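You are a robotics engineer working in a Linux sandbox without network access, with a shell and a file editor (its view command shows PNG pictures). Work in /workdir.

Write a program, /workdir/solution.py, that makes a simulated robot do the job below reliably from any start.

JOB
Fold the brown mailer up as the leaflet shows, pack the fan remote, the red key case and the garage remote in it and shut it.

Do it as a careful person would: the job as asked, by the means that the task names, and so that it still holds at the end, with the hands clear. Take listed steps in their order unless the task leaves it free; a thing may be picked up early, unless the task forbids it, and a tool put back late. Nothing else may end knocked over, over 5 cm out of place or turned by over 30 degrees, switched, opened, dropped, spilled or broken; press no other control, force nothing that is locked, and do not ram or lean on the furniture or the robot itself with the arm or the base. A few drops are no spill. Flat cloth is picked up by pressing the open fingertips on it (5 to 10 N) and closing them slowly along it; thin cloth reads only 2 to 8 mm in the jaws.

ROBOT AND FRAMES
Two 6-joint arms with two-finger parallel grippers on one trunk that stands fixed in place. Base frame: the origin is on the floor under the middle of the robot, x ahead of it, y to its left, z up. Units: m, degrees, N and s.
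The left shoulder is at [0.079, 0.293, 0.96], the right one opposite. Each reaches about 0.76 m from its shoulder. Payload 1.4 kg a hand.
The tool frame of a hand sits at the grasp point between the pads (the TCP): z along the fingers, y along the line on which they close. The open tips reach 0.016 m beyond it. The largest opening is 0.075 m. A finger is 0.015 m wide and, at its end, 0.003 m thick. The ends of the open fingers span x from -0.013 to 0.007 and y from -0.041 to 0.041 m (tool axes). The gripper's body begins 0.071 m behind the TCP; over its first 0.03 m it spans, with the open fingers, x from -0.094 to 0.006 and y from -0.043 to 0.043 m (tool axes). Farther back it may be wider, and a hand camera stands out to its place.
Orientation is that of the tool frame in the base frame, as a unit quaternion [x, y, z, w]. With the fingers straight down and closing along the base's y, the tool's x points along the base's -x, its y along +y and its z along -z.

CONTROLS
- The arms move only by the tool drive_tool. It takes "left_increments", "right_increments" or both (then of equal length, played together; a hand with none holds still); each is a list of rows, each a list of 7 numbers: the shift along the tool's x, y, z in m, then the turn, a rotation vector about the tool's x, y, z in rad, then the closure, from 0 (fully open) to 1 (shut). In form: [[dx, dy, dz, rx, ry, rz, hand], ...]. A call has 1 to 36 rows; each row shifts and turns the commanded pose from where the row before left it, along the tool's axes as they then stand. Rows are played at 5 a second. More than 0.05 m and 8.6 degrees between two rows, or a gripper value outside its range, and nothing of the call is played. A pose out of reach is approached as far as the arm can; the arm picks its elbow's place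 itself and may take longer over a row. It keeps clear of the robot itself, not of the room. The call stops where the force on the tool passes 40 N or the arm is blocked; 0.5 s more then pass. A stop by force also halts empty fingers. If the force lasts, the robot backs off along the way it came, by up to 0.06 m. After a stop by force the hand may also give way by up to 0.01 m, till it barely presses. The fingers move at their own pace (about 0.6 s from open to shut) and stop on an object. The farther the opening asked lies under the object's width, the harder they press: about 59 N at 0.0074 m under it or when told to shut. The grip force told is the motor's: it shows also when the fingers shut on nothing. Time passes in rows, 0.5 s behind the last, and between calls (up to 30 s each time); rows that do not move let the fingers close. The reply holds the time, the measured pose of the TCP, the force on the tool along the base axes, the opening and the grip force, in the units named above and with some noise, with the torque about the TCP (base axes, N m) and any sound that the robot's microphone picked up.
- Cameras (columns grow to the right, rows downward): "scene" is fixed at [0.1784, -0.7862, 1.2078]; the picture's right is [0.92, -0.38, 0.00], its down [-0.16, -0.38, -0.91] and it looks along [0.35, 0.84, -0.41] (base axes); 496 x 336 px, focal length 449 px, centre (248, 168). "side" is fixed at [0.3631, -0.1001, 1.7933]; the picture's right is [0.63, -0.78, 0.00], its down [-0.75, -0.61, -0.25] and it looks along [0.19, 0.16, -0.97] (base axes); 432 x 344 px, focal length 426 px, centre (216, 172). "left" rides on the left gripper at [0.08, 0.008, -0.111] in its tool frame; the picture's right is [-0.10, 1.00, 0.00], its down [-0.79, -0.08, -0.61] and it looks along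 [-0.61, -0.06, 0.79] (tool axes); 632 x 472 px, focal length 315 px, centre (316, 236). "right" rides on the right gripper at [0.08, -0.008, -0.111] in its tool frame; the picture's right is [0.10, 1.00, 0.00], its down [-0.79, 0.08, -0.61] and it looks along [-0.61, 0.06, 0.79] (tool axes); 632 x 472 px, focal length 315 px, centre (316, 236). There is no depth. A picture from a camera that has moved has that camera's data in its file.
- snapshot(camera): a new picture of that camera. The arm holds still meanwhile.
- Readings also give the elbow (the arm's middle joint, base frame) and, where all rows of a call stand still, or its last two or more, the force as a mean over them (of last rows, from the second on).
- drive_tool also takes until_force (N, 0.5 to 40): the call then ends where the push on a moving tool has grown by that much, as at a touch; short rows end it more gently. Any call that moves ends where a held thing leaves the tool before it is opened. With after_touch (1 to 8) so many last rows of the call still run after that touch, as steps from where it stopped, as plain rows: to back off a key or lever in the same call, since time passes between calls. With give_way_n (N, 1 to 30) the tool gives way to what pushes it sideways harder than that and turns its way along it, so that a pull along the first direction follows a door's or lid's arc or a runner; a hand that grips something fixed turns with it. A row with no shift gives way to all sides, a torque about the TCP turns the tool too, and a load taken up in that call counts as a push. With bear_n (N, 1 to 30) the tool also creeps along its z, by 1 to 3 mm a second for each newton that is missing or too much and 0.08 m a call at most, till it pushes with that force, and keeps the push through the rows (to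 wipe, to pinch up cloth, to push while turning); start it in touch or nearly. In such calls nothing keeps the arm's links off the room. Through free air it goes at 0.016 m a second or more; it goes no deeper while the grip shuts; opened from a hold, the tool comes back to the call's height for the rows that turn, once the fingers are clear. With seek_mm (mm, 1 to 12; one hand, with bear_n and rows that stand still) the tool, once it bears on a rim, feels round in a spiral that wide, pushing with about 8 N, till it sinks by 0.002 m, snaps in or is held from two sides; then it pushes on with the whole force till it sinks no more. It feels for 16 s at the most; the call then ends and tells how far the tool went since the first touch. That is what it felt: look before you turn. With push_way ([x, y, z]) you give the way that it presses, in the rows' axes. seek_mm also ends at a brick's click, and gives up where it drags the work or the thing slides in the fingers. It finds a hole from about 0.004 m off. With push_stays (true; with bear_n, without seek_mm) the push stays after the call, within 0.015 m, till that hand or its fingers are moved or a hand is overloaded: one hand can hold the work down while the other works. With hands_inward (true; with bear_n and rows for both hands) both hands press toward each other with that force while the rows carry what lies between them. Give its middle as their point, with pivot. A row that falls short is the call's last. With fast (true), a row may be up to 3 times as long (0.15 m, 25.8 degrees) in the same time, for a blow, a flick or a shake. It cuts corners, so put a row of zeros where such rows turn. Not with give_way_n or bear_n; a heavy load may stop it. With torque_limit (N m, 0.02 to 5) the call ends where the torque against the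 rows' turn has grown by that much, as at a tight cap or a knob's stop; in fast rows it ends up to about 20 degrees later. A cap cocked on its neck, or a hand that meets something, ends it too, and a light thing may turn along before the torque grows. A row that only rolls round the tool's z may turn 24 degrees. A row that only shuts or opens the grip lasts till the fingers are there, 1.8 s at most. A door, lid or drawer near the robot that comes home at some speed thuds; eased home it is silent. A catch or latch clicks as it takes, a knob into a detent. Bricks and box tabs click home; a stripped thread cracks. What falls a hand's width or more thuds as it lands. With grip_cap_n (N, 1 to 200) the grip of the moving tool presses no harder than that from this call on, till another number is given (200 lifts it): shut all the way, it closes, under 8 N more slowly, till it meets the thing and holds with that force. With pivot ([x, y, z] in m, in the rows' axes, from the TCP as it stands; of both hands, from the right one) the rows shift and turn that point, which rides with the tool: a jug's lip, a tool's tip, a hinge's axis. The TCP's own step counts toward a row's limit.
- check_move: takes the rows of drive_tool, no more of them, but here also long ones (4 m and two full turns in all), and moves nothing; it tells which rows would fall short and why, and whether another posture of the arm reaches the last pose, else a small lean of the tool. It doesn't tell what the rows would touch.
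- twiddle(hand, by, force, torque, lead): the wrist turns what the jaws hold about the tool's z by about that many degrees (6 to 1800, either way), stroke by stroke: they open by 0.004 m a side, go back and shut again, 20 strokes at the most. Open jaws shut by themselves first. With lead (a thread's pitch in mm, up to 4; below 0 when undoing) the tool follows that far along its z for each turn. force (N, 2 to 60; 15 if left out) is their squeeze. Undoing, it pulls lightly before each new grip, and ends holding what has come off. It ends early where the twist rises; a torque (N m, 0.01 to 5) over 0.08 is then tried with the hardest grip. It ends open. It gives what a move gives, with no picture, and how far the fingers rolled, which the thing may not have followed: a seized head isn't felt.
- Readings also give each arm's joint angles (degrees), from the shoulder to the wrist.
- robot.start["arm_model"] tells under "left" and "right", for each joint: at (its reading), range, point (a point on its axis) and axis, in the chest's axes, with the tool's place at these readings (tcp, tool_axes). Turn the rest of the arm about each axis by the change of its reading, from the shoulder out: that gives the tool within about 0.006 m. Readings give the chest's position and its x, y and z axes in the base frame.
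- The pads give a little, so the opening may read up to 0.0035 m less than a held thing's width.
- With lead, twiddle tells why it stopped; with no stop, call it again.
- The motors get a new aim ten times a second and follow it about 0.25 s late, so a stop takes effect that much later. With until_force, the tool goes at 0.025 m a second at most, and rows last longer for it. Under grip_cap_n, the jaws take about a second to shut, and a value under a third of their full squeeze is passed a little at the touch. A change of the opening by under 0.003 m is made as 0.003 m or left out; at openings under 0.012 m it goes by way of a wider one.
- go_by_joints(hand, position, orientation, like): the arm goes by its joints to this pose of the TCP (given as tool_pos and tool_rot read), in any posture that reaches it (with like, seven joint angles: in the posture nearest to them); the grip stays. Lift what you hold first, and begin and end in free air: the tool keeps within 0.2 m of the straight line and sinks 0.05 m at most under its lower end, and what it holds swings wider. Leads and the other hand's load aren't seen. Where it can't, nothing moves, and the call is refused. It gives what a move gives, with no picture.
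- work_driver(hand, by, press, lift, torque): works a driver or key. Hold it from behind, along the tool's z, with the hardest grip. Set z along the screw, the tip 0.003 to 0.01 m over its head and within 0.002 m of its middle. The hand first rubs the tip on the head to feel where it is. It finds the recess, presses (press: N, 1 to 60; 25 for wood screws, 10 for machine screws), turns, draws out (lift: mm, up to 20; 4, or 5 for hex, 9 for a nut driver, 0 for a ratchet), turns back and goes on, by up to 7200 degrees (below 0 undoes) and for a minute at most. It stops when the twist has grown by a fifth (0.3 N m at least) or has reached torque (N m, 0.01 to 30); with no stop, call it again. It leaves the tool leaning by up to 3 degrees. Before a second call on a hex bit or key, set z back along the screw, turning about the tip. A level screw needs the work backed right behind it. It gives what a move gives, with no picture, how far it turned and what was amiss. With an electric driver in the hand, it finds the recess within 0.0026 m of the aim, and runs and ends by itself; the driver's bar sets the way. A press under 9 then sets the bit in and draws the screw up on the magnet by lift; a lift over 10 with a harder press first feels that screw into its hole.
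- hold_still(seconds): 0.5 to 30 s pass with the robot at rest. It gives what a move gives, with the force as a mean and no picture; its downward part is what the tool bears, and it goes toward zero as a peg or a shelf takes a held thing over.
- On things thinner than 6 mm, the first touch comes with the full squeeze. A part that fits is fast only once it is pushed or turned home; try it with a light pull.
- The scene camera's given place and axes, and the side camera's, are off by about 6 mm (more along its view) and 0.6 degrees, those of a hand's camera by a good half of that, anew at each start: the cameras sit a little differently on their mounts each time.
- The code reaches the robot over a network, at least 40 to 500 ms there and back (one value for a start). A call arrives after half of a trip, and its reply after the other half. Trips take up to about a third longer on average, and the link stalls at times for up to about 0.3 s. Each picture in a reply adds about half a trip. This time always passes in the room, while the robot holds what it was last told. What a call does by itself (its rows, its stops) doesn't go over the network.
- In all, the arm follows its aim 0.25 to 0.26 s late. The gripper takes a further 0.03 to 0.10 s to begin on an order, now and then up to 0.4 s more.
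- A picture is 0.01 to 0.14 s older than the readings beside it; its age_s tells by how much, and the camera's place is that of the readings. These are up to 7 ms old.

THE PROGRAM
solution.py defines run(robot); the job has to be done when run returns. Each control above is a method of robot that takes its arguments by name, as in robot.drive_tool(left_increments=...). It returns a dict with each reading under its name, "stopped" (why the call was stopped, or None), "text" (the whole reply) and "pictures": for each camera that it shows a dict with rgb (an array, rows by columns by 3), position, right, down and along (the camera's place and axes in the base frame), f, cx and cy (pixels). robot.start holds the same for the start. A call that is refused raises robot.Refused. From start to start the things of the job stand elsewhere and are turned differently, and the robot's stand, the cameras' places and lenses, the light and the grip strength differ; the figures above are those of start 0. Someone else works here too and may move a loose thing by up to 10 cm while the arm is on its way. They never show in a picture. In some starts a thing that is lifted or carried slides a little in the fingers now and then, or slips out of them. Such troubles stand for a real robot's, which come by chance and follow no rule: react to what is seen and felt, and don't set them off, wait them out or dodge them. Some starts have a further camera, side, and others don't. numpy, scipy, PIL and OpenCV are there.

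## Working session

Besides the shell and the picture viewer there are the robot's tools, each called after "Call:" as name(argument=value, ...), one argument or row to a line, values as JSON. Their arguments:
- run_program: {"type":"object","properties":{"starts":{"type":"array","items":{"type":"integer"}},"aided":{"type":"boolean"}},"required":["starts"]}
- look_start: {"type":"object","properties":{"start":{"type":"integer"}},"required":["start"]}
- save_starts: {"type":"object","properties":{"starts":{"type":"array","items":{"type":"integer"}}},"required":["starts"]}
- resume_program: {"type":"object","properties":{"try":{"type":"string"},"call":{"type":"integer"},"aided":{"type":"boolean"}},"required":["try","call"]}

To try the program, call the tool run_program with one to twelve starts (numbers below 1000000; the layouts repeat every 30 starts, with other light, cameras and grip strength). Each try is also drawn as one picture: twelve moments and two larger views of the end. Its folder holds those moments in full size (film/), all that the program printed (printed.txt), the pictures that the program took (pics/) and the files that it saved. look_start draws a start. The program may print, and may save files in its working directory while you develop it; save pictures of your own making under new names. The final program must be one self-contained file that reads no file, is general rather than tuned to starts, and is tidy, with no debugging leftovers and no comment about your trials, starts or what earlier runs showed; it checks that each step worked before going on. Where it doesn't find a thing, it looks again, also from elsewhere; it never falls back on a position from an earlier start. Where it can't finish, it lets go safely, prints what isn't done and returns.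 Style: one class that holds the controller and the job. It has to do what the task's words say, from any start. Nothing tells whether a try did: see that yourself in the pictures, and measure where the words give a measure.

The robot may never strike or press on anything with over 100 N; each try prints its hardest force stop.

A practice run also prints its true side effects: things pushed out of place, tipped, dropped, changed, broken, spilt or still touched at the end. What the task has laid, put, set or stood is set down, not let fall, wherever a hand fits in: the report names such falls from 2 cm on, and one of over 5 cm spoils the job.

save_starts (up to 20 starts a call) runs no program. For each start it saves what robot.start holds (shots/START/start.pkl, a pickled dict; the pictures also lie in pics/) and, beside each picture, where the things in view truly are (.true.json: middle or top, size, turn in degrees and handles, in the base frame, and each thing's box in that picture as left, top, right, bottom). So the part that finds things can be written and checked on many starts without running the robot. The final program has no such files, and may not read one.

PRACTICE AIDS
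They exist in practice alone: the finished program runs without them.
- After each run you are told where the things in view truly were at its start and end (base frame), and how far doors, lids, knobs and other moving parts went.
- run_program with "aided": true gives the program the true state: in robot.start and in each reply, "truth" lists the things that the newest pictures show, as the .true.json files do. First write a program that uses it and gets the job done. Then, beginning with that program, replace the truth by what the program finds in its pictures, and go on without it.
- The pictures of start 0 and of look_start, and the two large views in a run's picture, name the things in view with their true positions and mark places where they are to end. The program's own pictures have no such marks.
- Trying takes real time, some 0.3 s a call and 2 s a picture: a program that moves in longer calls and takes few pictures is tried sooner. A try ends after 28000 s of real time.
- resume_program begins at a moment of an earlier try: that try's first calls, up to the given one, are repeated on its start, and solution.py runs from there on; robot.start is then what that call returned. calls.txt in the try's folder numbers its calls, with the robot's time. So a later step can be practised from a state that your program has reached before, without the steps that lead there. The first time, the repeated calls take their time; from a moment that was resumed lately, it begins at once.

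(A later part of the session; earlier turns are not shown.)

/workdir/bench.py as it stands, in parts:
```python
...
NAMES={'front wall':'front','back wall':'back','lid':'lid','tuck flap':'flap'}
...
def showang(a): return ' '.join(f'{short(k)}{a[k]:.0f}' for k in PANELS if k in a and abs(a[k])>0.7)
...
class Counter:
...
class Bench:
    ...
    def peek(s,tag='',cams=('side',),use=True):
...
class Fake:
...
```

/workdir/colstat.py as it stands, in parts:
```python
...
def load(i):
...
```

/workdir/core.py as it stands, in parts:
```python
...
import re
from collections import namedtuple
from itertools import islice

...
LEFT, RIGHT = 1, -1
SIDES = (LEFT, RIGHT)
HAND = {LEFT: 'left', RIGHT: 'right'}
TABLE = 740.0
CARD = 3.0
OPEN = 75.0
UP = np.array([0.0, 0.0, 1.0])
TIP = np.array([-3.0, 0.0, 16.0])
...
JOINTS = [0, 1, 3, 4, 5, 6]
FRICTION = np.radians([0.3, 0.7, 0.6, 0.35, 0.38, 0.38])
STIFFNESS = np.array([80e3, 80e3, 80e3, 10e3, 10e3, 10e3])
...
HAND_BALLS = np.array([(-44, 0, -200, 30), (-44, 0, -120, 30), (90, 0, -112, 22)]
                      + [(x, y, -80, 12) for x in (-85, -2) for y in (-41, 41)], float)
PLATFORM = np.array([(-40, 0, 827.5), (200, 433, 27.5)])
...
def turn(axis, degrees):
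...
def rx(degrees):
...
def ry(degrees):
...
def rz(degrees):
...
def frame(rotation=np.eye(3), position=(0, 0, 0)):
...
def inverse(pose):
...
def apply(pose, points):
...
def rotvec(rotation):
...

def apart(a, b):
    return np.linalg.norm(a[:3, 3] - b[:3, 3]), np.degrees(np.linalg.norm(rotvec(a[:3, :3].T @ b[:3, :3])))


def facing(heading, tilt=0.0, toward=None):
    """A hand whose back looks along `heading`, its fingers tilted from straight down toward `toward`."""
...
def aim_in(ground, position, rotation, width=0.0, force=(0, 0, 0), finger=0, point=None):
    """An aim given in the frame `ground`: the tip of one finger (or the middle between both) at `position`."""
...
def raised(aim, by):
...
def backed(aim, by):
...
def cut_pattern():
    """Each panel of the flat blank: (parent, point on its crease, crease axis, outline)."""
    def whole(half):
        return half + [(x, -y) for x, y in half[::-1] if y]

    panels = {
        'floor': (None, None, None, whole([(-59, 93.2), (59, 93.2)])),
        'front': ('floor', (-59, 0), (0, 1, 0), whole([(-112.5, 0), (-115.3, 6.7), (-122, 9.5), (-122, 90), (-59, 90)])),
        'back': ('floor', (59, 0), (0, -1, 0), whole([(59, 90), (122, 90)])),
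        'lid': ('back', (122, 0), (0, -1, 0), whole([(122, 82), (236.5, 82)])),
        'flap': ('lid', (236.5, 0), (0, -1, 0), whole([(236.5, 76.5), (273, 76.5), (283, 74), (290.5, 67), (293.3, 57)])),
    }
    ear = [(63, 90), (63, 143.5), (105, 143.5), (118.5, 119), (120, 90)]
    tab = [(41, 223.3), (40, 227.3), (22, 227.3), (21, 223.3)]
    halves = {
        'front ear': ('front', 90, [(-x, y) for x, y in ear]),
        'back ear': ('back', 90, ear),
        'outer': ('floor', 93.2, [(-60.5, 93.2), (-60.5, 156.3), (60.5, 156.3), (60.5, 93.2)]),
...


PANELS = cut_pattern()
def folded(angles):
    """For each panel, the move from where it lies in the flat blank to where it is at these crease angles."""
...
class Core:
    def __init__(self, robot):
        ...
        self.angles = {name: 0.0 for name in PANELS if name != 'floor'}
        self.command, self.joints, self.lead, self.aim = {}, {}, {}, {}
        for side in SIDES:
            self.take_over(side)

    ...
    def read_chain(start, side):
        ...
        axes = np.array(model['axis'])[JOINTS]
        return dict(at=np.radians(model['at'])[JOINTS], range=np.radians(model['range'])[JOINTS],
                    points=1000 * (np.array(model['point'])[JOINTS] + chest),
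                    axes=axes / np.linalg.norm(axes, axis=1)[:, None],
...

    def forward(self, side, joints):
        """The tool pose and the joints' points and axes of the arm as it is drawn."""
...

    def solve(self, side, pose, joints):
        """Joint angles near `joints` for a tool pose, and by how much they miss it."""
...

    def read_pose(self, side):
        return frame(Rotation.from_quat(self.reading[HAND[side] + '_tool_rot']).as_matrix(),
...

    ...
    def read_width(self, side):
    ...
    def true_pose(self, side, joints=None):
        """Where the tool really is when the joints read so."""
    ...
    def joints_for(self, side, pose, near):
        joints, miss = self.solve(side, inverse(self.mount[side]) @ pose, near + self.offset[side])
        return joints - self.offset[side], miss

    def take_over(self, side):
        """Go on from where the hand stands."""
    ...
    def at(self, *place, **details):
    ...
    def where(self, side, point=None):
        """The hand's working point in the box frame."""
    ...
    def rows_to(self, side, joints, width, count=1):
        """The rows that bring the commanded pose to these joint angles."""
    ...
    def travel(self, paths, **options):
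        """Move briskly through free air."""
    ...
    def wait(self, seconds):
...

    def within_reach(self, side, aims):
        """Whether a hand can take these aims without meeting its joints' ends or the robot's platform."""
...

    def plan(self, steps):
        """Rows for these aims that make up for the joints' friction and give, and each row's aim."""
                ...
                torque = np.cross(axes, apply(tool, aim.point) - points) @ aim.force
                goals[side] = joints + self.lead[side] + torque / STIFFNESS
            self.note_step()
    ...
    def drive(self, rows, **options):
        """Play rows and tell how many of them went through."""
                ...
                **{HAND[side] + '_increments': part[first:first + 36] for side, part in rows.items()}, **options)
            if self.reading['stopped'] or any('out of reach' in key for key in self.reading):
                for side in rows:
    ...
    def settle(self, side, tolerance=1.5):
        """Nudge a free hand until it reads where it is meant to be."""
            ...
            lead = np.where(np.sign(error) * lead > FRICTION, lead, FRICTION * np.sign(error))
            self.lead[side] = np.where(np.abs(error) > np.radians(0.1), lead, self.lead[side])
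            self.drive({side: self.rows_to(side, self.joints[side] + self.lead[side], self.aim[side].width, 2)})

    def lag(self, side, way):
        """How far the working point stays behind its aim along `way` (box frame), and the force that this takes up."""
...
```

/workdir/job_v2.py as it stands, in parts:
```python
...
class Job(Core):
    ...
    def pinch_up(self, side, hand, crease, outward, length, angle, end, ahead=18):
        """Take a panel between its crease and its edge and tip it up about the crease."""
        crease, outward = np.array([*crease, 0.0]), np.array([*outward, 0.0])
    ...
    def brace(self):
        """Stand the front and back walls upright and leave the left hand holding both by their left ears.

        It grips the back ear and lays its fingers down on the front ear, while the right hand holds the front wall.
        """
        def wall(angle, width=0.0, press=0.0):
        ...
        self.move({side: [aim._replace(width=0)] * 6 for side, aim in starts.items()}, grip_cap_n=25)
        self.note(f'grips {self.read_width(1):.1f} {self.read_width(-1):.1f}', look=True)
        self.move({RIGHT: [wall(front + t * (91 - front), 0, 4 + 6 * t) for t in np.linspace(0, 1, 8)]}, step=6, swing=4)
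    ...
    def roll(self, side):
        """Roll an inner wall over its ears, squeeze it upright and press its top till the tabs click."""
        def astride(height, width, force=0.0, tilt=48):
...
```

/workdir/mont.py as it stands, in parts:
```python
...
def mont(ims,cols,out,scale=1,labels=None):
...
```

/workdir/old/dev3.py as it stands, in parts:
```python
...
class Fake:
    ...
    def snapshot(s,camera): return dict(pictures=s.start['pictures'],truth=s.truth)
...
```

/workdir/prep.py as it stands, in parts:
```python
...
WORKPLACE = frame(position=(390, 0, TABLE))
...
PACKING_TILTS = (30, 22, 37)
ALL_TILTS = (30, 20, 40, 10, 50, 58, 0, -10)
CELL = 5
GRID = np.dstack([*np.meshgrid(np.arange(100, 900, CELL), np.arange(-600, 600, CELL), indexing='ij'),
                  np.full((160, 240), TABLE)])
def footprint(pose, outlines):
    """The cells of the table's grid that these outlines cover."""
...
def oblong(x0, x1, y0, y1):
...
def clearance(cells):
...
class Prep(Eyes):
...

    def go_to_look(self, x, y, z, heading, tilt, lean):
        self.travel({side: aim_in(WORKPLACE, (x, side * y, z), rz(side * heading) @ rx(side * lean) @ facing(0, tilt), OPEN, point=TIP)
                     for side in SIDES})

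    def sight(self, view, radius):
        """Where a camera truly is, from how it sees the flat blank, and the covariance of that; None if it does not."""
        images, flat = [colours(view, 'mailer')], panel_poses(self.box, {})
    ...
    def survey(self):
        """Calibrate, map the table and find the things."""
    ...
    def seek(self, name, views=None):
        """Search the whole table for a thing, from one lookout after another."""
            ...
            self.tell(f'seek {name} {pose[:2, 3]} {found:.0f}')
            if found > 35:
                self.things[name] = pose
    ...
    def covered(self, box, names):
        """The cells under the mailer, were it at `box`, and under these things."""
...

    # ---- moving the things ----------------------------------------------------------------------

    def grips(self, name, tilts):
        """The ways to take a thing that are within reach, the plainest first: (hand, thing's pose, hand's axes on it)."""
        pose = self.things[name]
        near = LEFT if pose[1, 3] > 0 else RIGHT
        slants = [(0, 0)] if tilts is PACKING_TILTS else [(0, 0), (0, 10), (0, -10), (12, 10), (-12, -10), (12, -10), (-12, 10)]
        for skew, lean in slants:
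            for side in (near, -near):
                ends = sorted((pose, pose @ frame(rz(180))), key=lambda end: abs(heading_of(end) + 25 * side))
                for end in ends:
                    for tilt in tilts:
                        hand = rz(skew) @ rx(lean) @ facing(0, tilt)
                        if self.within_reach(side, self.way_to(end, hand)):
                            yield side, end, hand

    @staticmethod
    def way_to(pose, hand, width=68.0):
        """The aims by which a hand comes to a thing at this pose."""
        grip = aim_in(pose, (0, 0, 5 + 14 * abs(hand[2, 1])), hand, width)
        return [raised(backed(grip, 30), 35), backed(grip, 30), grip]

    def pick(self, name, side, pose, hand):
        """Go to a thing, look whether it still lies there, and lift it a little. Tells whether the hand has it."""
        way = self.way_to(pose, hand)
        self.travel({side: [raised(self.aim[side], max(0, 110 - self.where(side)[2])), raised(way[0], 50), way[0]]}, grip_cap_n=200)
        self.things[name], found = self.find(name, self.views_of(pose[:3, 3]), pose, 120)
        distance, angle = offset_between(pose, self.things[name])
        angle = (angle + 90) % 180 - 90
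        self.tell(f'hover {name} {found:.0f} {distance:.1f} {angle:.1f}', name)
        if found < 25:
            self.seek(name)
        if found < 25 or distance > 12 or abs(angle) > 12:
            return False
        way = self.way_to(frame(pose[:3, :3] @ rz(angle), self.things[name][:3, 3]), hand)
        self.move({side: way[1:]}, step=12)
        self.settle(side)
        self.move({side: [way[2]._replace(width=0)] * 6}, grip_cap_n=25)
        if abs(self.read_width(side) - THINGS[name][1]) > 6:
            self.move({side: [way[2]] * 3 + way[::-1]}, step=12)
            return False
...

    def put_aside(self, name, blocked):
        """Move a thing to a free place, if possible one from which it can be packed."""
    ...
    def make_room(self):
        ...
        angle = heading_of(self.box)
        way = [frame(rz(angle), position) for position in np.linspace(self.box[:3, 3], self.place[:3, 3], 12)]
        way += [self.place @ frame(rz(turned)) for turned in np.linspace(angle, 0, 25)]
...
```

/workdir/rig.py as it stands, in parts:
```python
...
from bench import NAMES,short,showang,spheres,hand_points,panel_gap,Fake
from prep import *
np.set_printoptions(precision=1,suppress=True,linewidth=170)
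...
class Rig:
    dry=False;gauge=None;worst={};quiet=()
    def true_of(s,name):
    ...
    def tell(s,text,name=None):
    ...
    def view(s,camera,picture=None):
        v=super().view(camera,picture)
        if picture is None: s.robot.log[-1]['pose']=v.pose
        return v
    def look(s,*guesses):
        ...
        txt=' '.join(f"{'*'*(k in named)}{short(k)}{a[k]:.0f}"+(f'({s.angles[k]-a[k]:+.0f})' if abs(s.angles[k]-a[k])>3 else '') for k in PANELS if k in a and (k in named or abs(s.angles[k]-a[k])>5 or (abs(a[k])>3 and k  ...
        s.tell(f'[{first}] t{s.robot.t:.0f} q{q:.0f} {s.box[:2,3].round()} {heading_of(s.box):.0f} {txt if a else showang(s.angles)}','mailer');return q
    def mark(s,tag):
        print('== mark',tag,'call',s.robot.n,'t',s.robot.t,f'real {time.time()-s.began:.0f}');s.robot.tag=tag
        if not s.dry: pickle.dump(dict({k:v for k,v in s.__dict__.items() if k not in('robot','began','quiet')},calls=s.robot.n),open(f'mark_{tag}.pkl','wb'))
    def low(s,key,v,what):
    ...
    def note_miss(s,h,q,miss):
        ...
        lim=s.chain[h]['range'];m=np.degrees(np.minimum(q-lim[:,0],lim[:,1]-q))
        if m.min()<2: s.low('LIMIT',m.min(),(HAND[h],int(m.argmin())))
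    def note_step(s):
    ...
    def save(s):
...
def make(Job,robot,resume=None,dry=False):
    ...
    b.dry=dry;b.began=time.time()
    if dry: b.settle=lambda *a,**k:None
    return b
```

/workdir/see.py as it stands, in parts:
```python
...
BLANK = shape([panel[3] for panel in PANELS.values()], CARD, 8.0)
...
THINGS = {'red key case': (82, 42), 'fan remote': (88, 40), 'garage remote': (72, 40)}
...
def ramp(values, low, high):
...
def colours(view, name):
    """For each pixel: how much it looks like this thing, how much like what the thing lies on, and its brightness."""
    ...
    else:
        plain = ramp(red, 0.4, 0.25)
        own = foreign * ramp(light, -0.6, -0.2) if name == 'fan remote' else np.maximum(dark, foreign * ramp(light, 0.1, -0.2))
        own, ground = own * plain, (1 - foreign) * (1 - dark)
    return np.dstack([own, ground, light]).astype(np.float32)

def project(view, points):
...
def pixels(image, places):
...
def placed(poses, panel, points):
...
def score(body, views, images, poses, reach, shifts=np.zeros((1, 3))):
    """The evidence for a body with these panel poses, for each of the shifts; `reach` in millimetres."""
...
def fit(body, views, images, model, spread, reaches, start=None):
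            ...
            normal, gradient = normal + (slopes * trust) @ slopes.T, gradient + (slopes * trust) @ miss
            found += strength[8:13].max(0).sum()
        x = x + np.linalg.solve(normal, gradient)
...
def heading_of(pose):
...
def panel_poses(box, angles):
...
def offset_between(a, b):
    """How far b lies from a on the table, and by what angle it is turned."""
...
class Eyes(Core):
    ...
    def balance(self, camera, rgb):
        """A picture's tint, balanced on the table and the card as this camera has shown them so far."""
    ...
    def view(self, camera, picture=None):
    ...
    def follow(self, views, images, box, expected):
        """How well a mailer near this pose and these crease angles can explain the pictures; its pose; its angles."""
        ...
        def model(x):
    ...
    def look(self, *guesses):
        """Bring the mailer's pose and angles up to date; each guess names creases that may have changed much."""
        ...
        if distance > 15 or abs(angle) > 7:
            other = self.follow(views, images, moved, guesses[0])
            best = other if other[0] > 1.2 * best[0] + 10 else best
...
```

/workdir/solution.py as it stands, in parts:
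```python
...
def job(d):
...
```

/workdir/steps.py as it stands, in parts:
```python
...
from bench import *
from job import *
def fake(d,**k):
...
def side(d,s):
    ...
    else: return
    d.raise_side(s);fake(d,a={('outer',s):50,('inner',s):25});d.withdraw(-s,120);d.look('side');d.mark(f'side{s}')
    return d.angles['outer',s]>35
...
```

```bash
cd /workdir && cat runs/074_start13/printed.txt; cat runs/074_start14/printed.txt;  cat runs/074_start23/printed.txt; tail -12 runs/074_start14/calls.txt | cut -c1-300
```

```text
  32 misfit {1: np.float64(0.5025081779078511), -1: np.float64(0.5102028741961994)}
  37 seek red key case [ 493.1 -403.6] 83
  37 seek fan remote [626.4 276.2] 84
  37 seek garage remote [408.2 204.7] 65
  37 box | err [ 0. -0.] 0.0
  37 red key case | err [-2.6 -2.4] -0.6
  37 fan remote | err [1.2 1.4] 0.6
  37 garage remote | err [-0.6  2.6] 3.1
== mark surveyed call 37 t 49.9 real 56
  37 edge 280.0 far 775.0 best 384
  37 off 60.1 -138.5 | err [ 0. -0.] 0.0
  37 aside garage remote left [408.2 204.7] -94 -> [480. 250.] -37
  41 hover garage remote 98 3.8 -3.9 | err [2.6 4.6] -0.8
  55 put garage remote 74 | err [1.3 2. ] -1.5
  63 [32] t106 q364 [401. -11.] -113  | err [-0.6  0.3] -0.7
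  63 off 17.5 -113.2 | err [-0.6  0.3] -0.7
  71 [36] t126 q374 [380. -12.] -94  | err [-0.2  0.7] -0.1
  71 off 4.5 -93.6 | err [-0.2  0.7] -0.1
  79 [40] t145 q94 [368. -13.] -72  | err [-9.6 -2.2] 2.4
  79 off 16.1 -72.1 | err [-9.6 -2.2] 2.4
  87 [44] t166 q461 [382.  -4.] -50  | err [-0.2  0.4] 0.2
  87 off 11.4 -50.4 | err [-0.2  0.4] 0.2
  95 [48] t185 q448 [375.  -7.] -31  | err [0.6 1.2] -0.5
  95 off 12.0 -31.0 | err [0.6 1.2] -0.5
  102 [52] t201 q431 [378.  -9.] -16  | err [0.2 1. ] -0.6
  102 off 8.5 -16.1 | err [0.2 1. ] -0.6
  109 [56] t217 q449 [381. -10.] -4  | err [-0.6  1.5] 0.1
  109 off 6.2 -4.4 | err [-0.6  1.5] 0.1
  116 [60] t231 q460 [383. -11.] -1  | err [0.4 1.1] -0.3
Traceback (most recent call last):
  File "solution.py", line 5, in run
    try: job(d)
         ~~~^^^
  File "solution.py", line 11, in job
    d.mark('surveyed');d.place=d.choose_place();d.square_up();d.mark('square')
                                                ~~~~~~~~~~~^^
  File "/workdir/prep.py", line 303, in square_up
    raise RuntimeError('the blank could not be slid into reach')
RuntimeError: the blank could not be slid into reach
  32 misfit {1: np.float64(0.6824265436916629), -1: np.float64(0.45810899424655493)}
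  37 seek red key case [ 614.  -467.1] 78
  37 seek fan remote [618.8 150.7] -4
  42 seek fan remote [621.4 148.9] 41
  42 seek garage remote [466.  157.5] 70
  42 box | err [-0.  0.] 0.0
  42 red key case | err [-0.1 -0.9] -0.8
  42 fan remote | err [ 1. -0.] 1.3
  42 garage remote | err [-1.3  1.5] 3.0
== mark surveyed call 42 t 49.5 real 60
  42 edge 290.0 far 805.0 best 384
  42 off 119.6 1.3 | err [-0.  0.] 0.0
  42 aside fan remote left [621.4 148.9] -98 -> [480. 250.] -37
  WARN 43 UNREACH -11 ('left', array([ 10.,  67.,  26.,  74.,  59., -90.])); LIMIT 1 ('left', 2)
  46 hover fan remote 41 4.9 -0.8 | err [5.  2.9] 0.5
  WARN 47 LIMIT 2 ('left', 2)
Traceback (most recent call last):
  File "/workdir/rig.py", line 12, in g
    s.n+=1;r=f(**a);s.t=r.get('t',s.t)
             ~^^^^^
Refused: row 1 steps farther than a row can; nothing moved
  WARN 15 UNREACH -12 ('right', array([22., 70., 36., 92., 93., -8.])); LIMIT -4 ('right', 3)
  ! 15 right hand out of reach, approached as far as the arm can: row 10 (row 10: joint 4 at its end (1 is at the shoulder); short by 0.01 m and 3.0 degrees)
Traceback (most recent call last):
  File "/workdir/prep.py", line 40, in go_to_look
    self.travel({side: aim_in(WORKPLACE, (x, side * y, z), rz(side * heading) @ rx(side * lean) @ facing(0, tilt), OPEN, point=TIP)
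    ~~~~~~~~~~~^^^^^^^^^^^^^^^^^^^^^^^^^^^^^^^^^^^^^^^^^^^^^^^^^^^^^^^^^^^^^^^^^^^^^^^^^^^^^^^^^^^^^^^^^^^^^^^^^^^^^^^^^^^^^^^^^^^^
  File "/workdir/core.py", line 279, in travel
    self.move(paths, 45.0, 8.3, **options)
    ~~~~~~~~~^^^^^^^^^^^^^^^^^^^^^^^^^^^^^
  File "/workdir/core.py", line 275, in move
    raise RuntimeError(self.reading['stopped'] or 'a pose was out of reach')
RuntimeError: a pose was out of reach
38 49.5 s drive_tool
39 49.8 s snapshot
40 50.2 s snapshot
41 50.6 s snapshot
42 51.0 s snapshot
43 59.8 s drive_tool
44 60.1 s snapshot
45 60.5 s snapshot
46 60.9 s snapshot
47 63.1 s drive_tool
48 64.3 s drive_tool
49 65.5 s drive_tool
```

```bash
cd /workdir && cat > /tmp/a.py <<'E'
import sys; sys.path.insert(0,'/workdir')
from rig import *
d=make(Prep,Fake(14),dry=True)
c=d.chain[1];print(np.degrees(c['range']).T,c['points'][0])
for e in (20,24,28,32,40,50,60,70):
    T,P,A=d.forward(1,np.radians([0,70,e,0,0,0]));print(e,np.linalg.norm(P[3]-P[1]).round(1))
E
python3 /tmp/a.py; cat design.py | head -30; cat t_pick.py | head -30
```

```text
[[-148.  -88.    2.  -88.    2. -118.]
 [ 173.  118.  175.   88.  178.  118.]] [ 60.3 299.9 919.1]
20 515.5
24 514.2
28 512.3
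32 509.8
40 502.8
50 490.7
60 474.8
70 455.4
import io,contextlib,itertools
from chk import *
from see import *
import steps
d=dry(390);W={1:[],-1:[]}
def ns():
    for h in SIDES:
        if apply(inverse(d.box)@d.aim[h].pose,TIP)[2]<66 and (not W[h] or np.abs(W[h][-1]-d.joints[h]).max()>0.15): W[h].append(d.joints[h].copy())
d.note_step=ns
with contextlib.redirect_stdout(io.StringIO()):
    d.park(1);d.park(-1);steps.back(d);steps.front(d);steps.ears(d,1);steps.ears(d,-1);steps.side(d,-1);steps.brace(d);d.roll(-1);d.unbrace();steps.left(d);d.roll(1)
print({h:len(W[h]) for h in SIDES})
pic=d.robot.start['pictures']
def cam(p): return frame(np.c_[p['right'],p['down'],p['along']],1000*np.array(p['position']))
X0={h:inverse(Fake(3).T[h])@cam(pic[HAND[h]]) for h in SIDES}
SP=np.array([2.3]*6+[3]*3+[0.35]*3+[15]*3+[1,1])
def tool(h,q,x):
    p=d.chain[h]['points'][0];return frame(position=p)@nudge(np.r_[x[12:17],0])@frame(position=-p)@d.forward(h,q+np.radians(x[:6]))[0]
def diff(a,b): m=inverse(a)@b;return np.r_[m[:3,3],np.degrees(rotvec(m[:3,:3]))]
def jac(f): f0=f(np.zeros(17));return np.array([diff(f0,f(0.01*u))/0.01 for u in np.eye(17)]).T
h=int(sys.argv[1]);Wq=W[h]+[q*[-1,1,1,1,-1,-1] for q in W[-h]]
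T=np.array([jac(lambda x:tool(h,q,x)@frame(position=TIP))[:3] for q in Wq[::3]]);Q=np.einsum('nij,nik->jk',T,T)/len(T)
C=[];d.angles={k:0 for k in d.angles};v0=View(np.eye(4),315,np.array([316,236]),None)
for x,y,z,hd,t,ln in itertools.product((-110,-40,30,110),(100,160,230),(70,130,190),(30,0,-30,-60,-90,-115),(-15,5,25,45),(-35,0,35)):
    R=rz(hd*h)@rx(ln*h)@facing(0,t);aim=d.at((x,h*y,z),R,OPEN,point=TIP);cp=aim.pose@X0[h]
    P=apply(inverse(cp)@d.box,BLANK.points);uv=project(v0,P);ok=(P[:,2]>60)&(uv[:,0]>10)&(uv[:,0]<622)&(uv[:,1]>10)&(uv[:,1]<462)
    if ok.mean()<0.6: continue
    q,m=d.joints_for(h,aim.pose,SEED[h]);lim=d.chain[h]['range']
    if m>0.5 or np.degrees(np.minimum(q-lim[:,0],lim[:,1]-q)).min()<8: continue
    S,r,n=spheres(d,h,q,75)
from chk import *
from colstat import load
from see import THINGS
d=dry(0,0)
def ok(h,aim):
    q,m=d.joints_for(h,aim.pose,SEED[h]);lim=d.chain[h]['range']
    if m>0.5 or np.degrees(np.minimum(q-lim[:,0],lim[:,1]-q)).min()<4: return False
    S,r,n=spheres(d,h,q,75)
    return (np.linalg.norm(np.maximum(np.abs(S-[-40,0,827.5])-[200,433,27.5],0),axis=1)-r).min()>18
for i in range(30):
    s,tr=load(i);out=[]
    for n in THINGS:
        t=tr[n];p=1000*np.array(t['centre']);res=None;h=1 if p[1]>0 else -1
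        for lean in(0,10,20,30):
          for h in (h,-h):
            good=[]
            for hd in((t['yaw']+180)%180-180,(t['yaw']+180)%180):
                hd=(hd+90+180)%360-180
                g=[tl for tl in range(-20,61,10) if any(all(ok(h,a) for a in(aim,backed(aim,30),raised(aim,30))) for l in {lean,-lean} for aim in [d.at((*p[:2],5),rz(hd)@rx(l)@facing(0,tl),68)])]
                if g: good.append((round(hd),g[0],g[-1]))
            if good: break
          if good: break
        if not(lean==0 and any(a<=30<=b for _,a,b in good)): out.append(f"{n[:3]} {p[:2]} yaw{(t['yaw']+180)%180-90:.0f} {HAND[h][0]} lean{lean} {good}")
    print(i,' | '.join(out))
```

```bash
cd /workdir && for r in 065 066 067 068 070 071; do echo "#### $r"; sed -n '/def job/,$p' runs/${r}_*/solution.py | cut -c1-260; done; echo; cat runs/067*/printed.txt | cut -c1-200 | tail -22; cat runs/071*/printed.txt | cut -c1-200 | tail -32
```

```text
#### 065
def job(d):
    ok=d.roll(-1);fake(d,a={('outer',-1):90,('top',-1):90,('inner',-1):90});d.look('rolled');d.mark('rolled-1')
    if not(ok or d.dry): return
    d.move({-1:d.at((0,-89.7,20),facing(-25,25,0) if 0 else facing(0,45),0,-8*UP,point=TIP)}) if 0 else d.move({-1:d.aim[-1]._replace(force=-8*UP)})
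    d.unbrace();d.look('unbraced');d.mark('unbraced')
if __name__=='__main__': run(Fake(),True)
#### 066
def job(d):
    d.move({-1:[d.aim[-1]._replace(force=-14*UP)]*3+[d.aim[-1]._replace(force=-14*UP,width=0)]*5},grip_cap_n=20);d.look('held')
    if not left(d): return
    d.roll(1);fake(d,a={('outer',1):90,('top',1):90,('inner',1):90});d.look('rolled');d.mark('rolled1')
    for s in SIDES:
        a=d.aim[s];o=raised(a,2)._replace(width=30)
        d.move({s:[raised(a,0),o,o,raised(backed(o,30),20),raised(backed(o,50),70)]})
    d.look('free');d.wait(10);d.look('free');d.mark('free')
if __name__=='__main__': run(Fake(),True)
#### 067
def job(d):
    d.roll(1);fake(d,a={('outer',1):90,('top',1):90,('inner',1):90});d.look('rolled');d.mark('rolled1')
    for s in SIDES:
        a=d.aim[s];o=raised(a,2)._replace(width=30)
        d.move({s:[raised(a,0),o,o,raised(backed(o,30),20),raised(backed(o,50),70)]})
    d.move({s:d.at((-70, s * 230, 170), facing(-30 * s, 20), OPEN) for s in SIDES})
    d.wait(3);d.peek('free',('side','scene','left','right'));d.mark('free')
if __name__=='__main__': run(Fake(),True)
#### 068
def job(d):
    pack(d)
    d.hold_rim(1);d.bend_flap(-1);fake(d,a={'flap':54});d.look('flap');d.mark('bent')
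    d.crease_flap(-1);fake(d,a={'flap':95});d.look('flap');d.mark('flap')
    d.move({-1:[d.at((0,-200,230),facing(90,50),50)]})
    d.crease_wing(-1);fake(d,a={('wing',-1):95});d.look('wing');d.mark('wing-1')
if __name__=='__main__': run(Fake(),True)
#### 070
def job(d):
    for s in (-1,1):
        if s==1:
            d.let_go(1);d.hold_wall(-1);d.look('held')
        d.move({s:[d.at((10,s*220,200),facing(-90*s,50),50)]})
        d.crease_wing(s);fake(d,a={('wing',s):92});d.look('wing');d.mark(f'wing{s}')
        if d.angles['wing',s]<84: return
    d.move({1:d.at((-30,230,170),facing(-30,20),OPEN)});d.let_go(-1)
    d.move({-1:d.at((10,-170,240),facing(90,35),50)});d.look('ready');d.mark('ready')
    d.shut_lid(-1);d.wait(5);d.peek('end',('side','scene'));d.mark('shut')
if __name__=='__main__': run(Fake(),True)
#### 071
def job(d):
    d.shut_lid(-1);d.wait(5);d.peek('end',('side','scene'));d.mark('shut')
    if d.dry: return
    # what a shortfall does to the commanded pose
    def show(t): print(t,'cmd',d.command[1][:3,3],'read',d.read_pose(1)[:3,3],[ (k,v) for k,v in d.reading.items() if 'reach' in k])
    d.move({1:d.at((50,230,170),facing(0,0),50)});show('a')
    def raw(rows): d.reading=d.robot.drive_tool(left_increments=[[*r,0,0,0,0.3] for r in rows])
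    raw([(-0.03,0,0)]*6);show('out 180');print(d.reading['text'][:400])
    raw([(0.03,0,0)]*6);show('back 180')
    d.take_over(1);d.move({1:d.at((50,230,170),facing(0,0),50)});show('a')
    raw([(-0.03,0,0)]*6+[(0.03,0,0)]*6);show('out and back')
    raw([(0,0,0)]*2);show('still')
if __name__=='__main__': run(Fake(),True)

    120  [1]  t 559.2 BW90 LFE101 LBE92 LO90 LT5 LI24 RFE90 RO90 RT90 RI91 | ([0.418, -0.037, 0.742], -3.0, 0)
    180  [3]  t 562.7 FW87 BW90 LFE101 LBE92 LO90 LT47 LI43 RFE90 RO90 RT90 RI91 | ([0.418, -0.037, 0.741], -2.0, 0)
    265  [5]  t 566.5 FW87 BW90 LFE91 LBE91 LO90 LT98 LI61 RFE90 RO90 RT90 RI91 | ([0.418, -0.037, 0.741], -2.0, 0)
    squeezed 12.9 39.8  [7]  t 572.3 BW90 LFE90 LBE90 LO90 LT70 LI110 RFE90 RO90 RT90 RI90 | ([0.418, -0.038, 0.741], -3.0, 0)
    l tip [ 5.6 89.9 29.9] err [ 7.3 -0.8  5.9] [-0.5 -1.2  1.1] F [-1.7  4.6  8.8] w 12.9 39.8
    tilted 9.2 9.1  [9]  t 578.8 BW90 LFE90 LBE90 LO90 LT70 LI110 RFE90 RO90 RT90 RI90 | ([0.42, -0.04, 0.742], -4.0, 0)
    l tip [-35.5  90.7  70.7] err [-6.5 -0.2 -3.5] [ 0.6  0.9 -0.5] F [-3.2  1.3  1.9] w 9.2 9.1
  ! 300 heard: click, click
    press 12 9.2 9.2  [11]  t 581.5 BW90 LFE90 LBE90 LO90 LT81 LI100 RFE90 RO90 RT90 RI90 | ([0.42, -0.04, 0.741], -4.0, 0)
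    l tip [-34.5  90.4  65.3] err [-9.2  0.9 -0.9] [ 1.3  1.4 -0.1] F [-7.8  2.8 17.6] w 9.2 9.2
  [12] rolled t 584.1 BW90 LFE90 LBE90 LO90 LT85 LI95 RFE90 RO90 RT90 RI90 | ([0.42, -0.04, 0.741], -4.0, 0)
== mark rolled1 call 304
  [16] free t 597.1 FW89 LID-1 LFE90 LBE90 LO90 LT85 LI94 RFE90 RO90 RT89 RI90 | ([0.417, -0.039, 0.741], -2.0, 0)
== mark free call 312
    lid 72 behind -3.6 push 1.0 w 32.6 1.5  [15]  t 864.5 FW90 BW91 LID76 TF108 LFE90 LO90 LT85 LI95 LW89 RO90 RT88 RI92 RW89 | ([0.422, -0.042, 0.741], -1.0, 0)
    lid 72 behind -3.2 push 0.7 w 29.6 0.8  [17]  t 866.7 FW90 BW91 LID76 TF108 LFE90 LO90 LT85 LI95 LW89 RO90 RT88 RI92 RW89 | ([0.428, -0.041, 0.741], -1.0, 0)
    turned  [19]  t 869.7 FW90 BW91 LID72 TF102 LFE90 LO90 LT85 LI95 LW89 RO90 RT88 RI92 RW89 | ([0.429, -0.041, 0.741], -1.0, 0)
    down  [21]  t 872.7 FW89 BW91 LID89 TF90 LFE90 LO90 LT85 LI95 LW89 RO90 RT88 RI92 RW89 | ([0.429, -0.041, 0.741], -1.0, 0)
    press 10  [23]  t 875.3 FW89 BW91 LID91 TF89 LFE90 LO90 LT85 LI95 LW89 RO90 RT88 RI92 RW89 | ([0.429, -0.041, 0.741], -1.0, 0)
    r tip [-34.8 -10.6  62. ] err [ 0.2 -0.6 -4. ] [-0.6 -0.2 -0.2] F [ 1.3 -0.4 11.8] w 50.0 0.0
    press 17  [25]  t 877.8 FW89 BW91 LID91 TF89 LFE90 LO90 LT85 LI95 LW89 RO90 RT88 RI92 RW89 | ([0.429, -0.041, 0.741], -1.0, 0)
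    r tip [-36.7 -11.2  60.3] err [-1.7 -1.2 -5.7] [-0.8  0.2  0. ] F [ 0.2  0.5 16.6] w 50.0 0.2
    press 25  [27]  t 880.4 FW89 BW91 LID91 TF89 LFE90 LO90 LT85 LI95 LW89 RO90 RT88 RI92 RW89 | ([0.429, -0.041, 0.741], -1.0, 0)
    r tip [-40.8 -13.3  55.4] err [ -5.8  -3.3 -10.6] [-1.3  1.1 -0.1] F [ 1.3  1.6 22.5] w 50.0 0.7
  [29] end t 897.2 FW89 BW91 LID91 TF89 LFE90 LO90 LT85 LI95 LW89 RO90 RT88 RI92 RW89 | ([0.429, -0.041, 0.741], -1.0, 0)
== mark shut call 492
  WARN 493 LIMIT -0 ('left', 3)
a cmd [478.3 195.5 921.3] read [475.9 193.2 924.1] []
  ! 494 left hand out of reach, approached as far as the arm can: row 1 (row 1: joint 4 at its end (1 is at the shoulder); short by 0.027 m and 0.0 degrees)
out 180 cmd [478.3 195.5 921.3] read [478.2 192.9 922.3] [('left hand out of reach, approached as far as the arm can', 'row 1 (row 1: joint 4 at its end (1 is at the shoulder); short by 0.027 m and 0.
t: 901.5
left_tool_pos: [0.4782, 0.1929, 0.9223]
left_tool_rot: [0.003, 1.0, -0.008, -0.013]
left_force: [-5.9, 1.0, -2.6]
left_ft_torque: [0.0, 0.03, -0.04]
left_grip_width: 0.0525
left_grasp_force: 0.1
left_joint angles: [12.7, 53.2, 0.0, 40.8, 87.3, 88.8, 12.3]
left_elbow: [0.2861, 0.2489, 1.118]
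left hand out of reach, approached as far as the arm can: row 1 (row 1: joint 4 at its end (1 is at
back 180 cmd [478.3 195.5 921.3] read [302.2 193.3 923.4] []
  WARN 496 LIMIT -0 ('left', 3)
a cmd [478.1 195.  921.3] read [475.1 195.6 925.9] []
  ! 497 left hand out of reach, approached as far as the arm can: row 1 (row 1: joint 4 at its end (1 is at the shoulder); short by 0.028 m and 0.0 degrees)
out and back cmd [478.1 195.  921.3] read [477.1 195.8 924.5] [('left hand out of reach, approached as far as the arm can', 'row 1 (row 1: joint 4 at its end (1 is at the shoulder); short by 0.028 m a
still cmd [478.1 195.  921.3] read [477.1 195.8 924.5] []
```

```bash
cd /workdir && cat > t_item.py <<'E'
from rig import *
from mont import mont
run=sys.argv[1];idx=eval(sys.argv[2]);name=sys.argv[3]
L=pickle.load(open(f'runs/{run}/log.pkl','rb'));st=pickle.load(open(sorted(glob.glob(f'runs/{run}/mark_*.pkl'))[0],'rb'))
d=Prep.__new__(Prep);d.__dict__.update(st);P=d.things[name] if len(sys.argv)<5 else eval(sys.argv[4]);ims=[]
for i in idx:
    e=L[i];p=e['pic'];v=View(e['pose'],p['f'],np.array([p['cx'],p['cy']])-0.5,d.balance(e['cam'],p['rgb']),None)
    im=colours(v,name);X=apply(inverse(v.pose),P[:3,3]+[0,0,10]);u=project(v,X);k=200/(140*v.f/X[2]);M=np.array([[k,0,100-k*u[0]],[0,k,100-k*u[1]]])
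    print(i,e['cam'],score(SHAPES[name],[v],[im],P[None],3).round(),pixels(cv2.blur(v.tint,(5,5)),u[None,None]).round(2).tolist())
    ims.append(np.vstack([cv2.warpAffine(p['rgb'],M,(200,200)),cv2.warpAffine((np.dstack([im[...,0],im[...,1],0*im[...,0]])*255).astype(np.uint8),M,(200,200))]))
mont(ims,8,'v/a.png',1,idx)
E
python3 t_item.py 074_start14 "range(22,30)" "fan remote"
```

```text
22 scene [8.] [[[0.14000000059604645, 0.10000000149011612, 0.15000000596046448]]]
23 right [-16.] [[[0.05999999865889549, 0.11999999731779099, 0.05999999865889549]]]
24 left [-33.] [[[0.05000000074505806, 0.10999999940395355, 0.14000000059604645]]]
25 side [15.] [[[0.07999999821186066, 0.10999999940395355, 0.1599999964237213]]]
26 scene [7.] [[[0.14000000059604645, 0.10000000149011612, 0.15000000596046448]]]
27 right [-0.] [[[0.0, 0.0, 0.0]]]
28 left [-13.] [[[0.15000000596046448, -0.009999999776482582, -1.4500000476837158]]]
29 side [16.] [[[0.07999999821186066, 0.10999999940395355, 0.14000000059604645]]]
```

View /workdir/v/a.png

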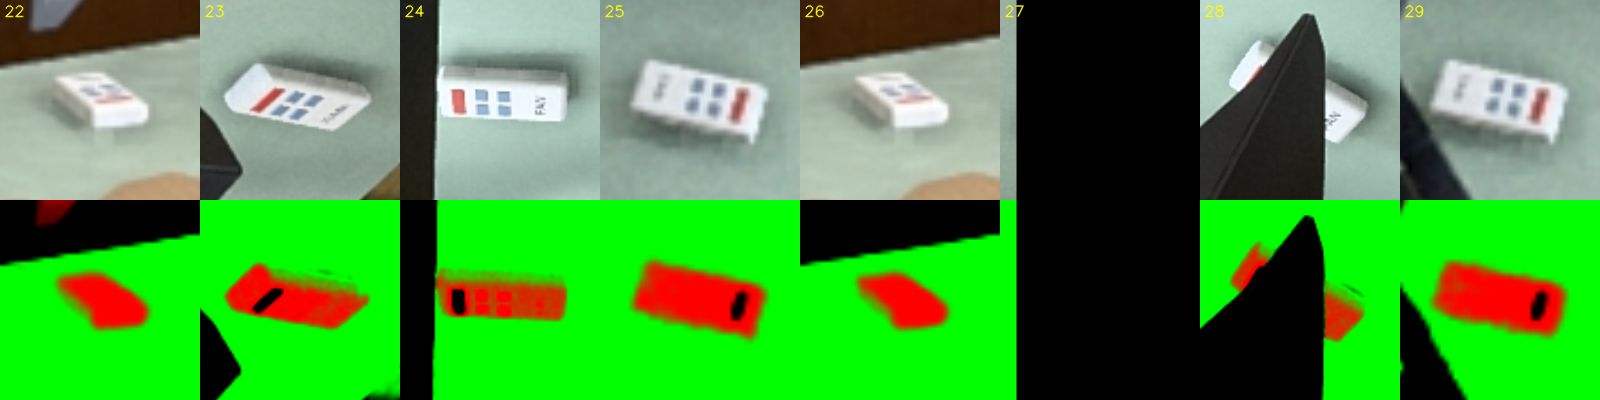

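```bash
cd /workdir && cp job.py old/job_v3.py && cp core.py old/core_v3.py && cp prep.py old/prep_v1.py && cp see.py old/see_v1.py && python3 - <<'E'
import re
def sub(f,a,b):
    s=open(f).read();assert s.count(a)==1,(f,a,s.count(a));open(f,'w').write(s.replace(a,b))
def between(f,a,b,new):
    s=open(f).read();i=s.index(a);j=s.index(b,i);open(f,'w').write(s[:i]+new+s[j:])
sub('core.py',"from collections import namedtuple\n","from collections import Counter, namedtuple\nfrom contextlib import suppress\n")
sub('core.py',"""        return dict(at=np.radians(model['at'])[JOINTS], range=np.radians(model['range'])[JOINTS],
""","""        limits = np.array(model['range'], float)[JOINTS] + (0.5, -0.5)
        limits[2, 0] = STRAIGHTEST_ELBOW
        return dict(at=np.radians(model['at'])[JOINTS], range=np.radians(limits),
""")
sub('core.py',"FRICTION = np","STRAIGHTEST_ELBOW = 26.0\nFRICTION = np")
between('core.py',"    def solve(","    def read_pose",'''    def solve(self, side, pose, joints, low=-np.inf, high=np.inf):
        """Joint angles near `joints` for a tool pose, and by how much they miss it. At a joint's end the hand leans."""
        for _ in range(40):
            tool, points, axes = self.forward(side, joints)
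            miss = np.r_[pose[:3, 3] - tool[:3, 3], 70 * rotvec(pose[:3, :3] @ tool[:3, :3].T)]
            jacobian = np.r_[np.cross(axes, tool[:3, 3] - points).T, 70 * axes.T]
            step = damped(jacobian, miss)
            step = damped(jacobian * np.where(step > 0, joints < high, joints > low), miss)
            joints = np.clip(joints + step * 0.4 / max(0.4, np.abs(step).max()), low, high)
            if np.abs(step).max() < 1e-4:
                break
        return joints, np.linalg.norm(miss)

''')
sub('core.py',"def apart(a, b):","def damped(jacobian, miss):\n    return np.linalg.solve(jacobian.T @ jacobian + 10 * np.eye(6), jacobian.T @ miss)\n\n\ndef apart(a, b):")
sub('core.py',"""        joints, miss = self.solve(side, inverse(self.mount[side]) @ pose, near + self.offset[side])
""","""        limits = self.chain[side]['range'].T + self.offset[side]
        joints, miss = self.solve(side, inverse(self.mount[side]) @ pose, near + self.offset[side], *limits)
""")
sub('core.py',"goals[side] = joints + self.lead[side] + torque / STIFFNESS","goals[side] = np.clip(joints + self.lead[side] + torque / STIFFNESS, *self.chain[side]['range'].T)")
sub('core.py',"""            self.lead[side] = np.where(np.abs(error) > np.radians(0.1), lead, self.lead[side])
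            self.drive({side: self.rows_to(side, self.joints[side] + self.lead[side], self.aim[side].width, 2)})
""","""            self.lead[side] = np.clip(np.where(np.abs(error) > np.radians(0.1), lead, self.lead[side]), -3 * FRICTION, 3 * FRICTION)
            goal = np.clip(self.joints[side] + self.lead[side], *self.chain[side]['range'].T)
            self.drive({side: self.rows_to(side, goal, self.aim[side].width, 2)})
""")
sub('core.py',"""            if self.reading['stopped'] or any(""","""            self.clicks += self.reading['text'].count('click')
            if self.reading['stopped'] or any(""")
sub('core.py',"        self.command, self.joints, self.lead, self.aim = {}, {}, {}, {}\n","        self.command, self.joints, self.lead, self.aim = {}, {}, {}, {}\n        self.clicks = 0\n")
between('core.py',"    def within_reach(","    def plan(",'''    def within_reach(self, side, aims, obstacle=None):
        """Whether a hand can take these aims clear of its joints' ends, the robot's platform and the obstacle's points."""
        joints, limits = np.radians([-30 * side, 80, 70, -60, 0, 0]), self.chain[side]['range']
        for aim in aims:
            joints, miss = self.joints_for(side, aim.pose, joints)
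            if miss > 0.5 or np.minimum(joints - limits[:, 0], limits[:, 1] - joints).min() < np.radians(2):
                return False
            tool, points, _ = self.forward(side, joints + self.offset[side])
            balls = apply(self.mount[side], np.r_[apply(tool, HAND_BALLS[:, :3]), points[3:5]])
            radii = np.r_[HAND_BALLS[:, 3], 53, 50]
            if (np.linalg.norm(np.maximum(np.abs(balls - PLATFORM[0]) - PLATFORM[1], 0), axis=1) - radii).min() < 18:
                return False
            if obstacle is not None and (np.linalg.norm(balls[:, None] - obstacle, axis=2).min(1) - radii).min() < 8:
                return False
        return True

''')
# seeing
sub('see.py',"found += strength[8:13].max(0).sum()","found += max(0, strength[8:13].max(0).sum())")
sub('see.py',"""        plain = ramp(red, 0.4, 0.25)
        own = foreign * ramp(light, -0.6, -0.2) if name == 'fan remote' else np.maximum(dark, foreign * ramp(light, 0.1, -0.2))
        own, ground = own * plain, (1 - foreign) * (1 - dark)
""","""        if name == 'fan remote':
            foreign = ramp(purple + 0.15 * np.maximum(light, 0), 0.04, 0.11)
            own = foreign * ramp(light, -0.6, -0.2)
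        else:
            own = np.maximum(dark, foreign * ramp(light, 0.1, -0.2))
        own, ground = own * ramp(red, 0.4, 0.25), (1 - foreign) * (1 - dark)
""")
sub('see.py',"other = self.follow(views, images, moved, guesses[0])","other = self.follow(views, images, self.follow(views, images, moved, guesses[0])[1], guesses[0])")
open('see.py','a').write('''
    def confirm(self):
        """Make sure that the mailer is still where the hands are heading."""
        box, angles = self.box, self.angles
        self.look()
        distance, angle = offset_between(box, self.box)
        self.angles = angles
        if distance > 7 or abs(angle) > 3:
            raise RuntimeError('the mailer was moved')
        self.box = box
''')
E
python3 - <<'E'
s=open('/workdir/prep.py').read()
def sub(a,b):
    global s
    assert s.count(a)==1,(a,s.count(a));s=s.replace(a,b)
def between(a,b,new):
    global s
    i=s.index(a);j=s.index(b,i) if b else len(s);s=s[:i]+new+s[j:]
s=s.replace('self.place','self.site').replace('choose_place','choose_site')
between("    def go_to_look","    def sight",'''    def go_to_look(self, x, y, z, heading, tilt, lean):
        with suppress(RuntimeError):
            self.travel({side: aim_in(WORKPLACE, (x, side * y, z), rz(side * heading) @ rx(side * lean) @ facing(0, tilt), OPEN, point=TIP)
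                         for side in SIDES})

''')
sub("if found > 35:","if found > 30:")
between("    # ---- moving the things",None,'''    # ---- moving the things ----------------------------------------------------------------------

    def mailer_rim(self):
        return placed(panel_poses(self.box, self.angles), BLANK.panel, BLANK.points)

    def grips(self, name, tilts, slants=((0, 0),)):
        """The ways to take a thing that are within reach, the plainest first: (hand, thing's pose, hand's axes on it)."""
        pose, obstacle = self.things[name], self.mailer_rim()
        near = LEFT if pose[1, 3] > self.box[1, 3] else RIGHT
        for skew, lean in slants:
            for side in (near, -near):
                ends = sorted((pose, pose @ frame(rz(180))), key=lambda end: abs(heading_of(end) + 25 * side))
                for end in ends:
                    for tilt in tilts:
                        hand = rz(skew) @ rx(lean) @ facing(0, tilt)
                        if self.within_reach(side, self.way_to(end, hand), obstacle):
                            yield side, end, hand

    @staticmethod
    def way_to(pose, hand, width=68.0):
        """The aims by which a hand comes to a thing at this pose."""
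        grip = aim_in(pose, (0, 0, 5 + 14 * abs(hand[2, 1])), hand, width)
        return [raised(backed(grip, 30), 35), backed(grip, 30), grip]

    def locate(self, name):
        """Look for a thing where it was last, and then everywhere."""
        self.things[name], found = self.find(name, self.views_of(self.things[name][:3, 3]), self.things[name], 120)
        self.tell(f'locate {name} {self.things[name][:2, 3]} {found:.0f}', name)
        if found < 22:
            self.seek(name)

    def pick(self, name, side, pose, hand):
        """Go to a thing, look whether it still lies there, and lift it a little."""
        way = self.way_to(pose, hand)
        self.travel({side: [raised(way[0], 45), way[0]]}, grip_cap_n=200)
        self.things[name], found = self.find(name, self.views_of(pose[:3, 3]), pose, 120)
        distance, angle = offset_between(pose, self.things[name])
        angle = (angle + 90) % 180 - 90
        self.tell(f'hover {name} {found:.0f} {distance:.1f} {angle:.1f}', name)
        if found < 22 or distance > 12 or abs(angle) > 12:
            raise RuntimeError(f'the {name} is not where it was')
        way = self.way_to(frame(pose[:3, :3] @ rz(angle), self.things[name][:3, 3]), hand)
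        self.move({side: way[1:]}, step=12)
        self.settle(side)
        self.move({side: [way[2]._replace(width=0)] * 6}, grip_cap_n=25)
        if abs(self.read_width(side) - THINGS[name][1]) > 6:
            raise RuntimeError(f'the fingers missed the {name}')
        self.taken_from[side] = self.aim[side]
        self.carry(side, [raised(self.aim[side], 26)], 12)

    def carry(self, side, aims, step=25.0):
        """Move what a hand holds, as long as it holds it."""
        for aim in aims:
            self.move({side: aim}, step)
            if self.read_width(side) < 30:
                self.taken_from.pop(side)
                raise RuntimeError('a thing slipped out of the fingers')

    def set_down(self, side, aim):
        """Lower what the hand holds to the aim, let go and back off."""
        self.carry(side, [raised(aim, 18)], 12)
        self.settle(side)
        opened = aim._replace(width=self.read_width(side) + 7)
        self.move({side: [aim, aim._replace(force=-3 * UP)]}, step=5)
        self.move({side: [opened] * 3})
        self.taken_from.pop(side)
        self.move({side: [backed(opened, 25), raised(backed(opened, 40), 70)]}, step=10)

    def spots(self, name, side, blocked):
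        """Free places for a thing that suit this hand, the handiest first."""
        foot = self.chain[side]['points'][0]
        others = self.covered(self.box, [other for other in self.things if other != name])
        room = clearance((clearance(self.bare) > 8) & ~blocked & (clearance(~others) > 15))
        places = GRID[::2, ::2][room[::2, ::2] > 28]
        costs = np.abs(np.linalg.norm((places - foot)[:, :2], axis=1) - 420) + 0.4 * np.linalg.norm(places - self.things[name][:3, 3], axis=1)
        for place in places[np.argsort(costs)]:
            outward = np.degrees(np.arctan2(*(place - foot)[1::-1]))
            for swing in (0, 30, -30):
                pose = frame(rz(outward + swing), place)
                ends = np.rint((apply(pose, [(-26, 0, 0), (26, 0, 0)]) - GRID[0, 0])[:, :2] / CELL).astype(int)
                if room[tuple(np.clip(ends, 0, np.array(room.shape) - 1).T)].min() > 28:
                    yield pose
                    break

    def put_aside(self, name):
        """Move a thing to a free place, if possible one from which it can be packed."""
        blocked = self.room_needed() < 14
        for side, pose, hand in islice(self.grips(name, ALL_TILTS, SLANTS), 6):
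            spots = [spot for spot in islice(self.spots(name, side, blocked), 0, 240, 6) if self.within_reach(side, self.way_to(spot, hand))]
            if spots:
                break
        else:
            raise RuntimeError(f'there is no way to move the {name}')
        spot = next((spot for spot in spots if self.within_reach(side, self.way_to(spot, facing(0, PACKING_TILTS[0])))), spots[0])
        self.tell(f'aside {name} {HAND[side]} {pose[:2, 3]} {heading_of(pose):.0f} -> {spot[:2, 3]} {heading_of(spot):.0f}')
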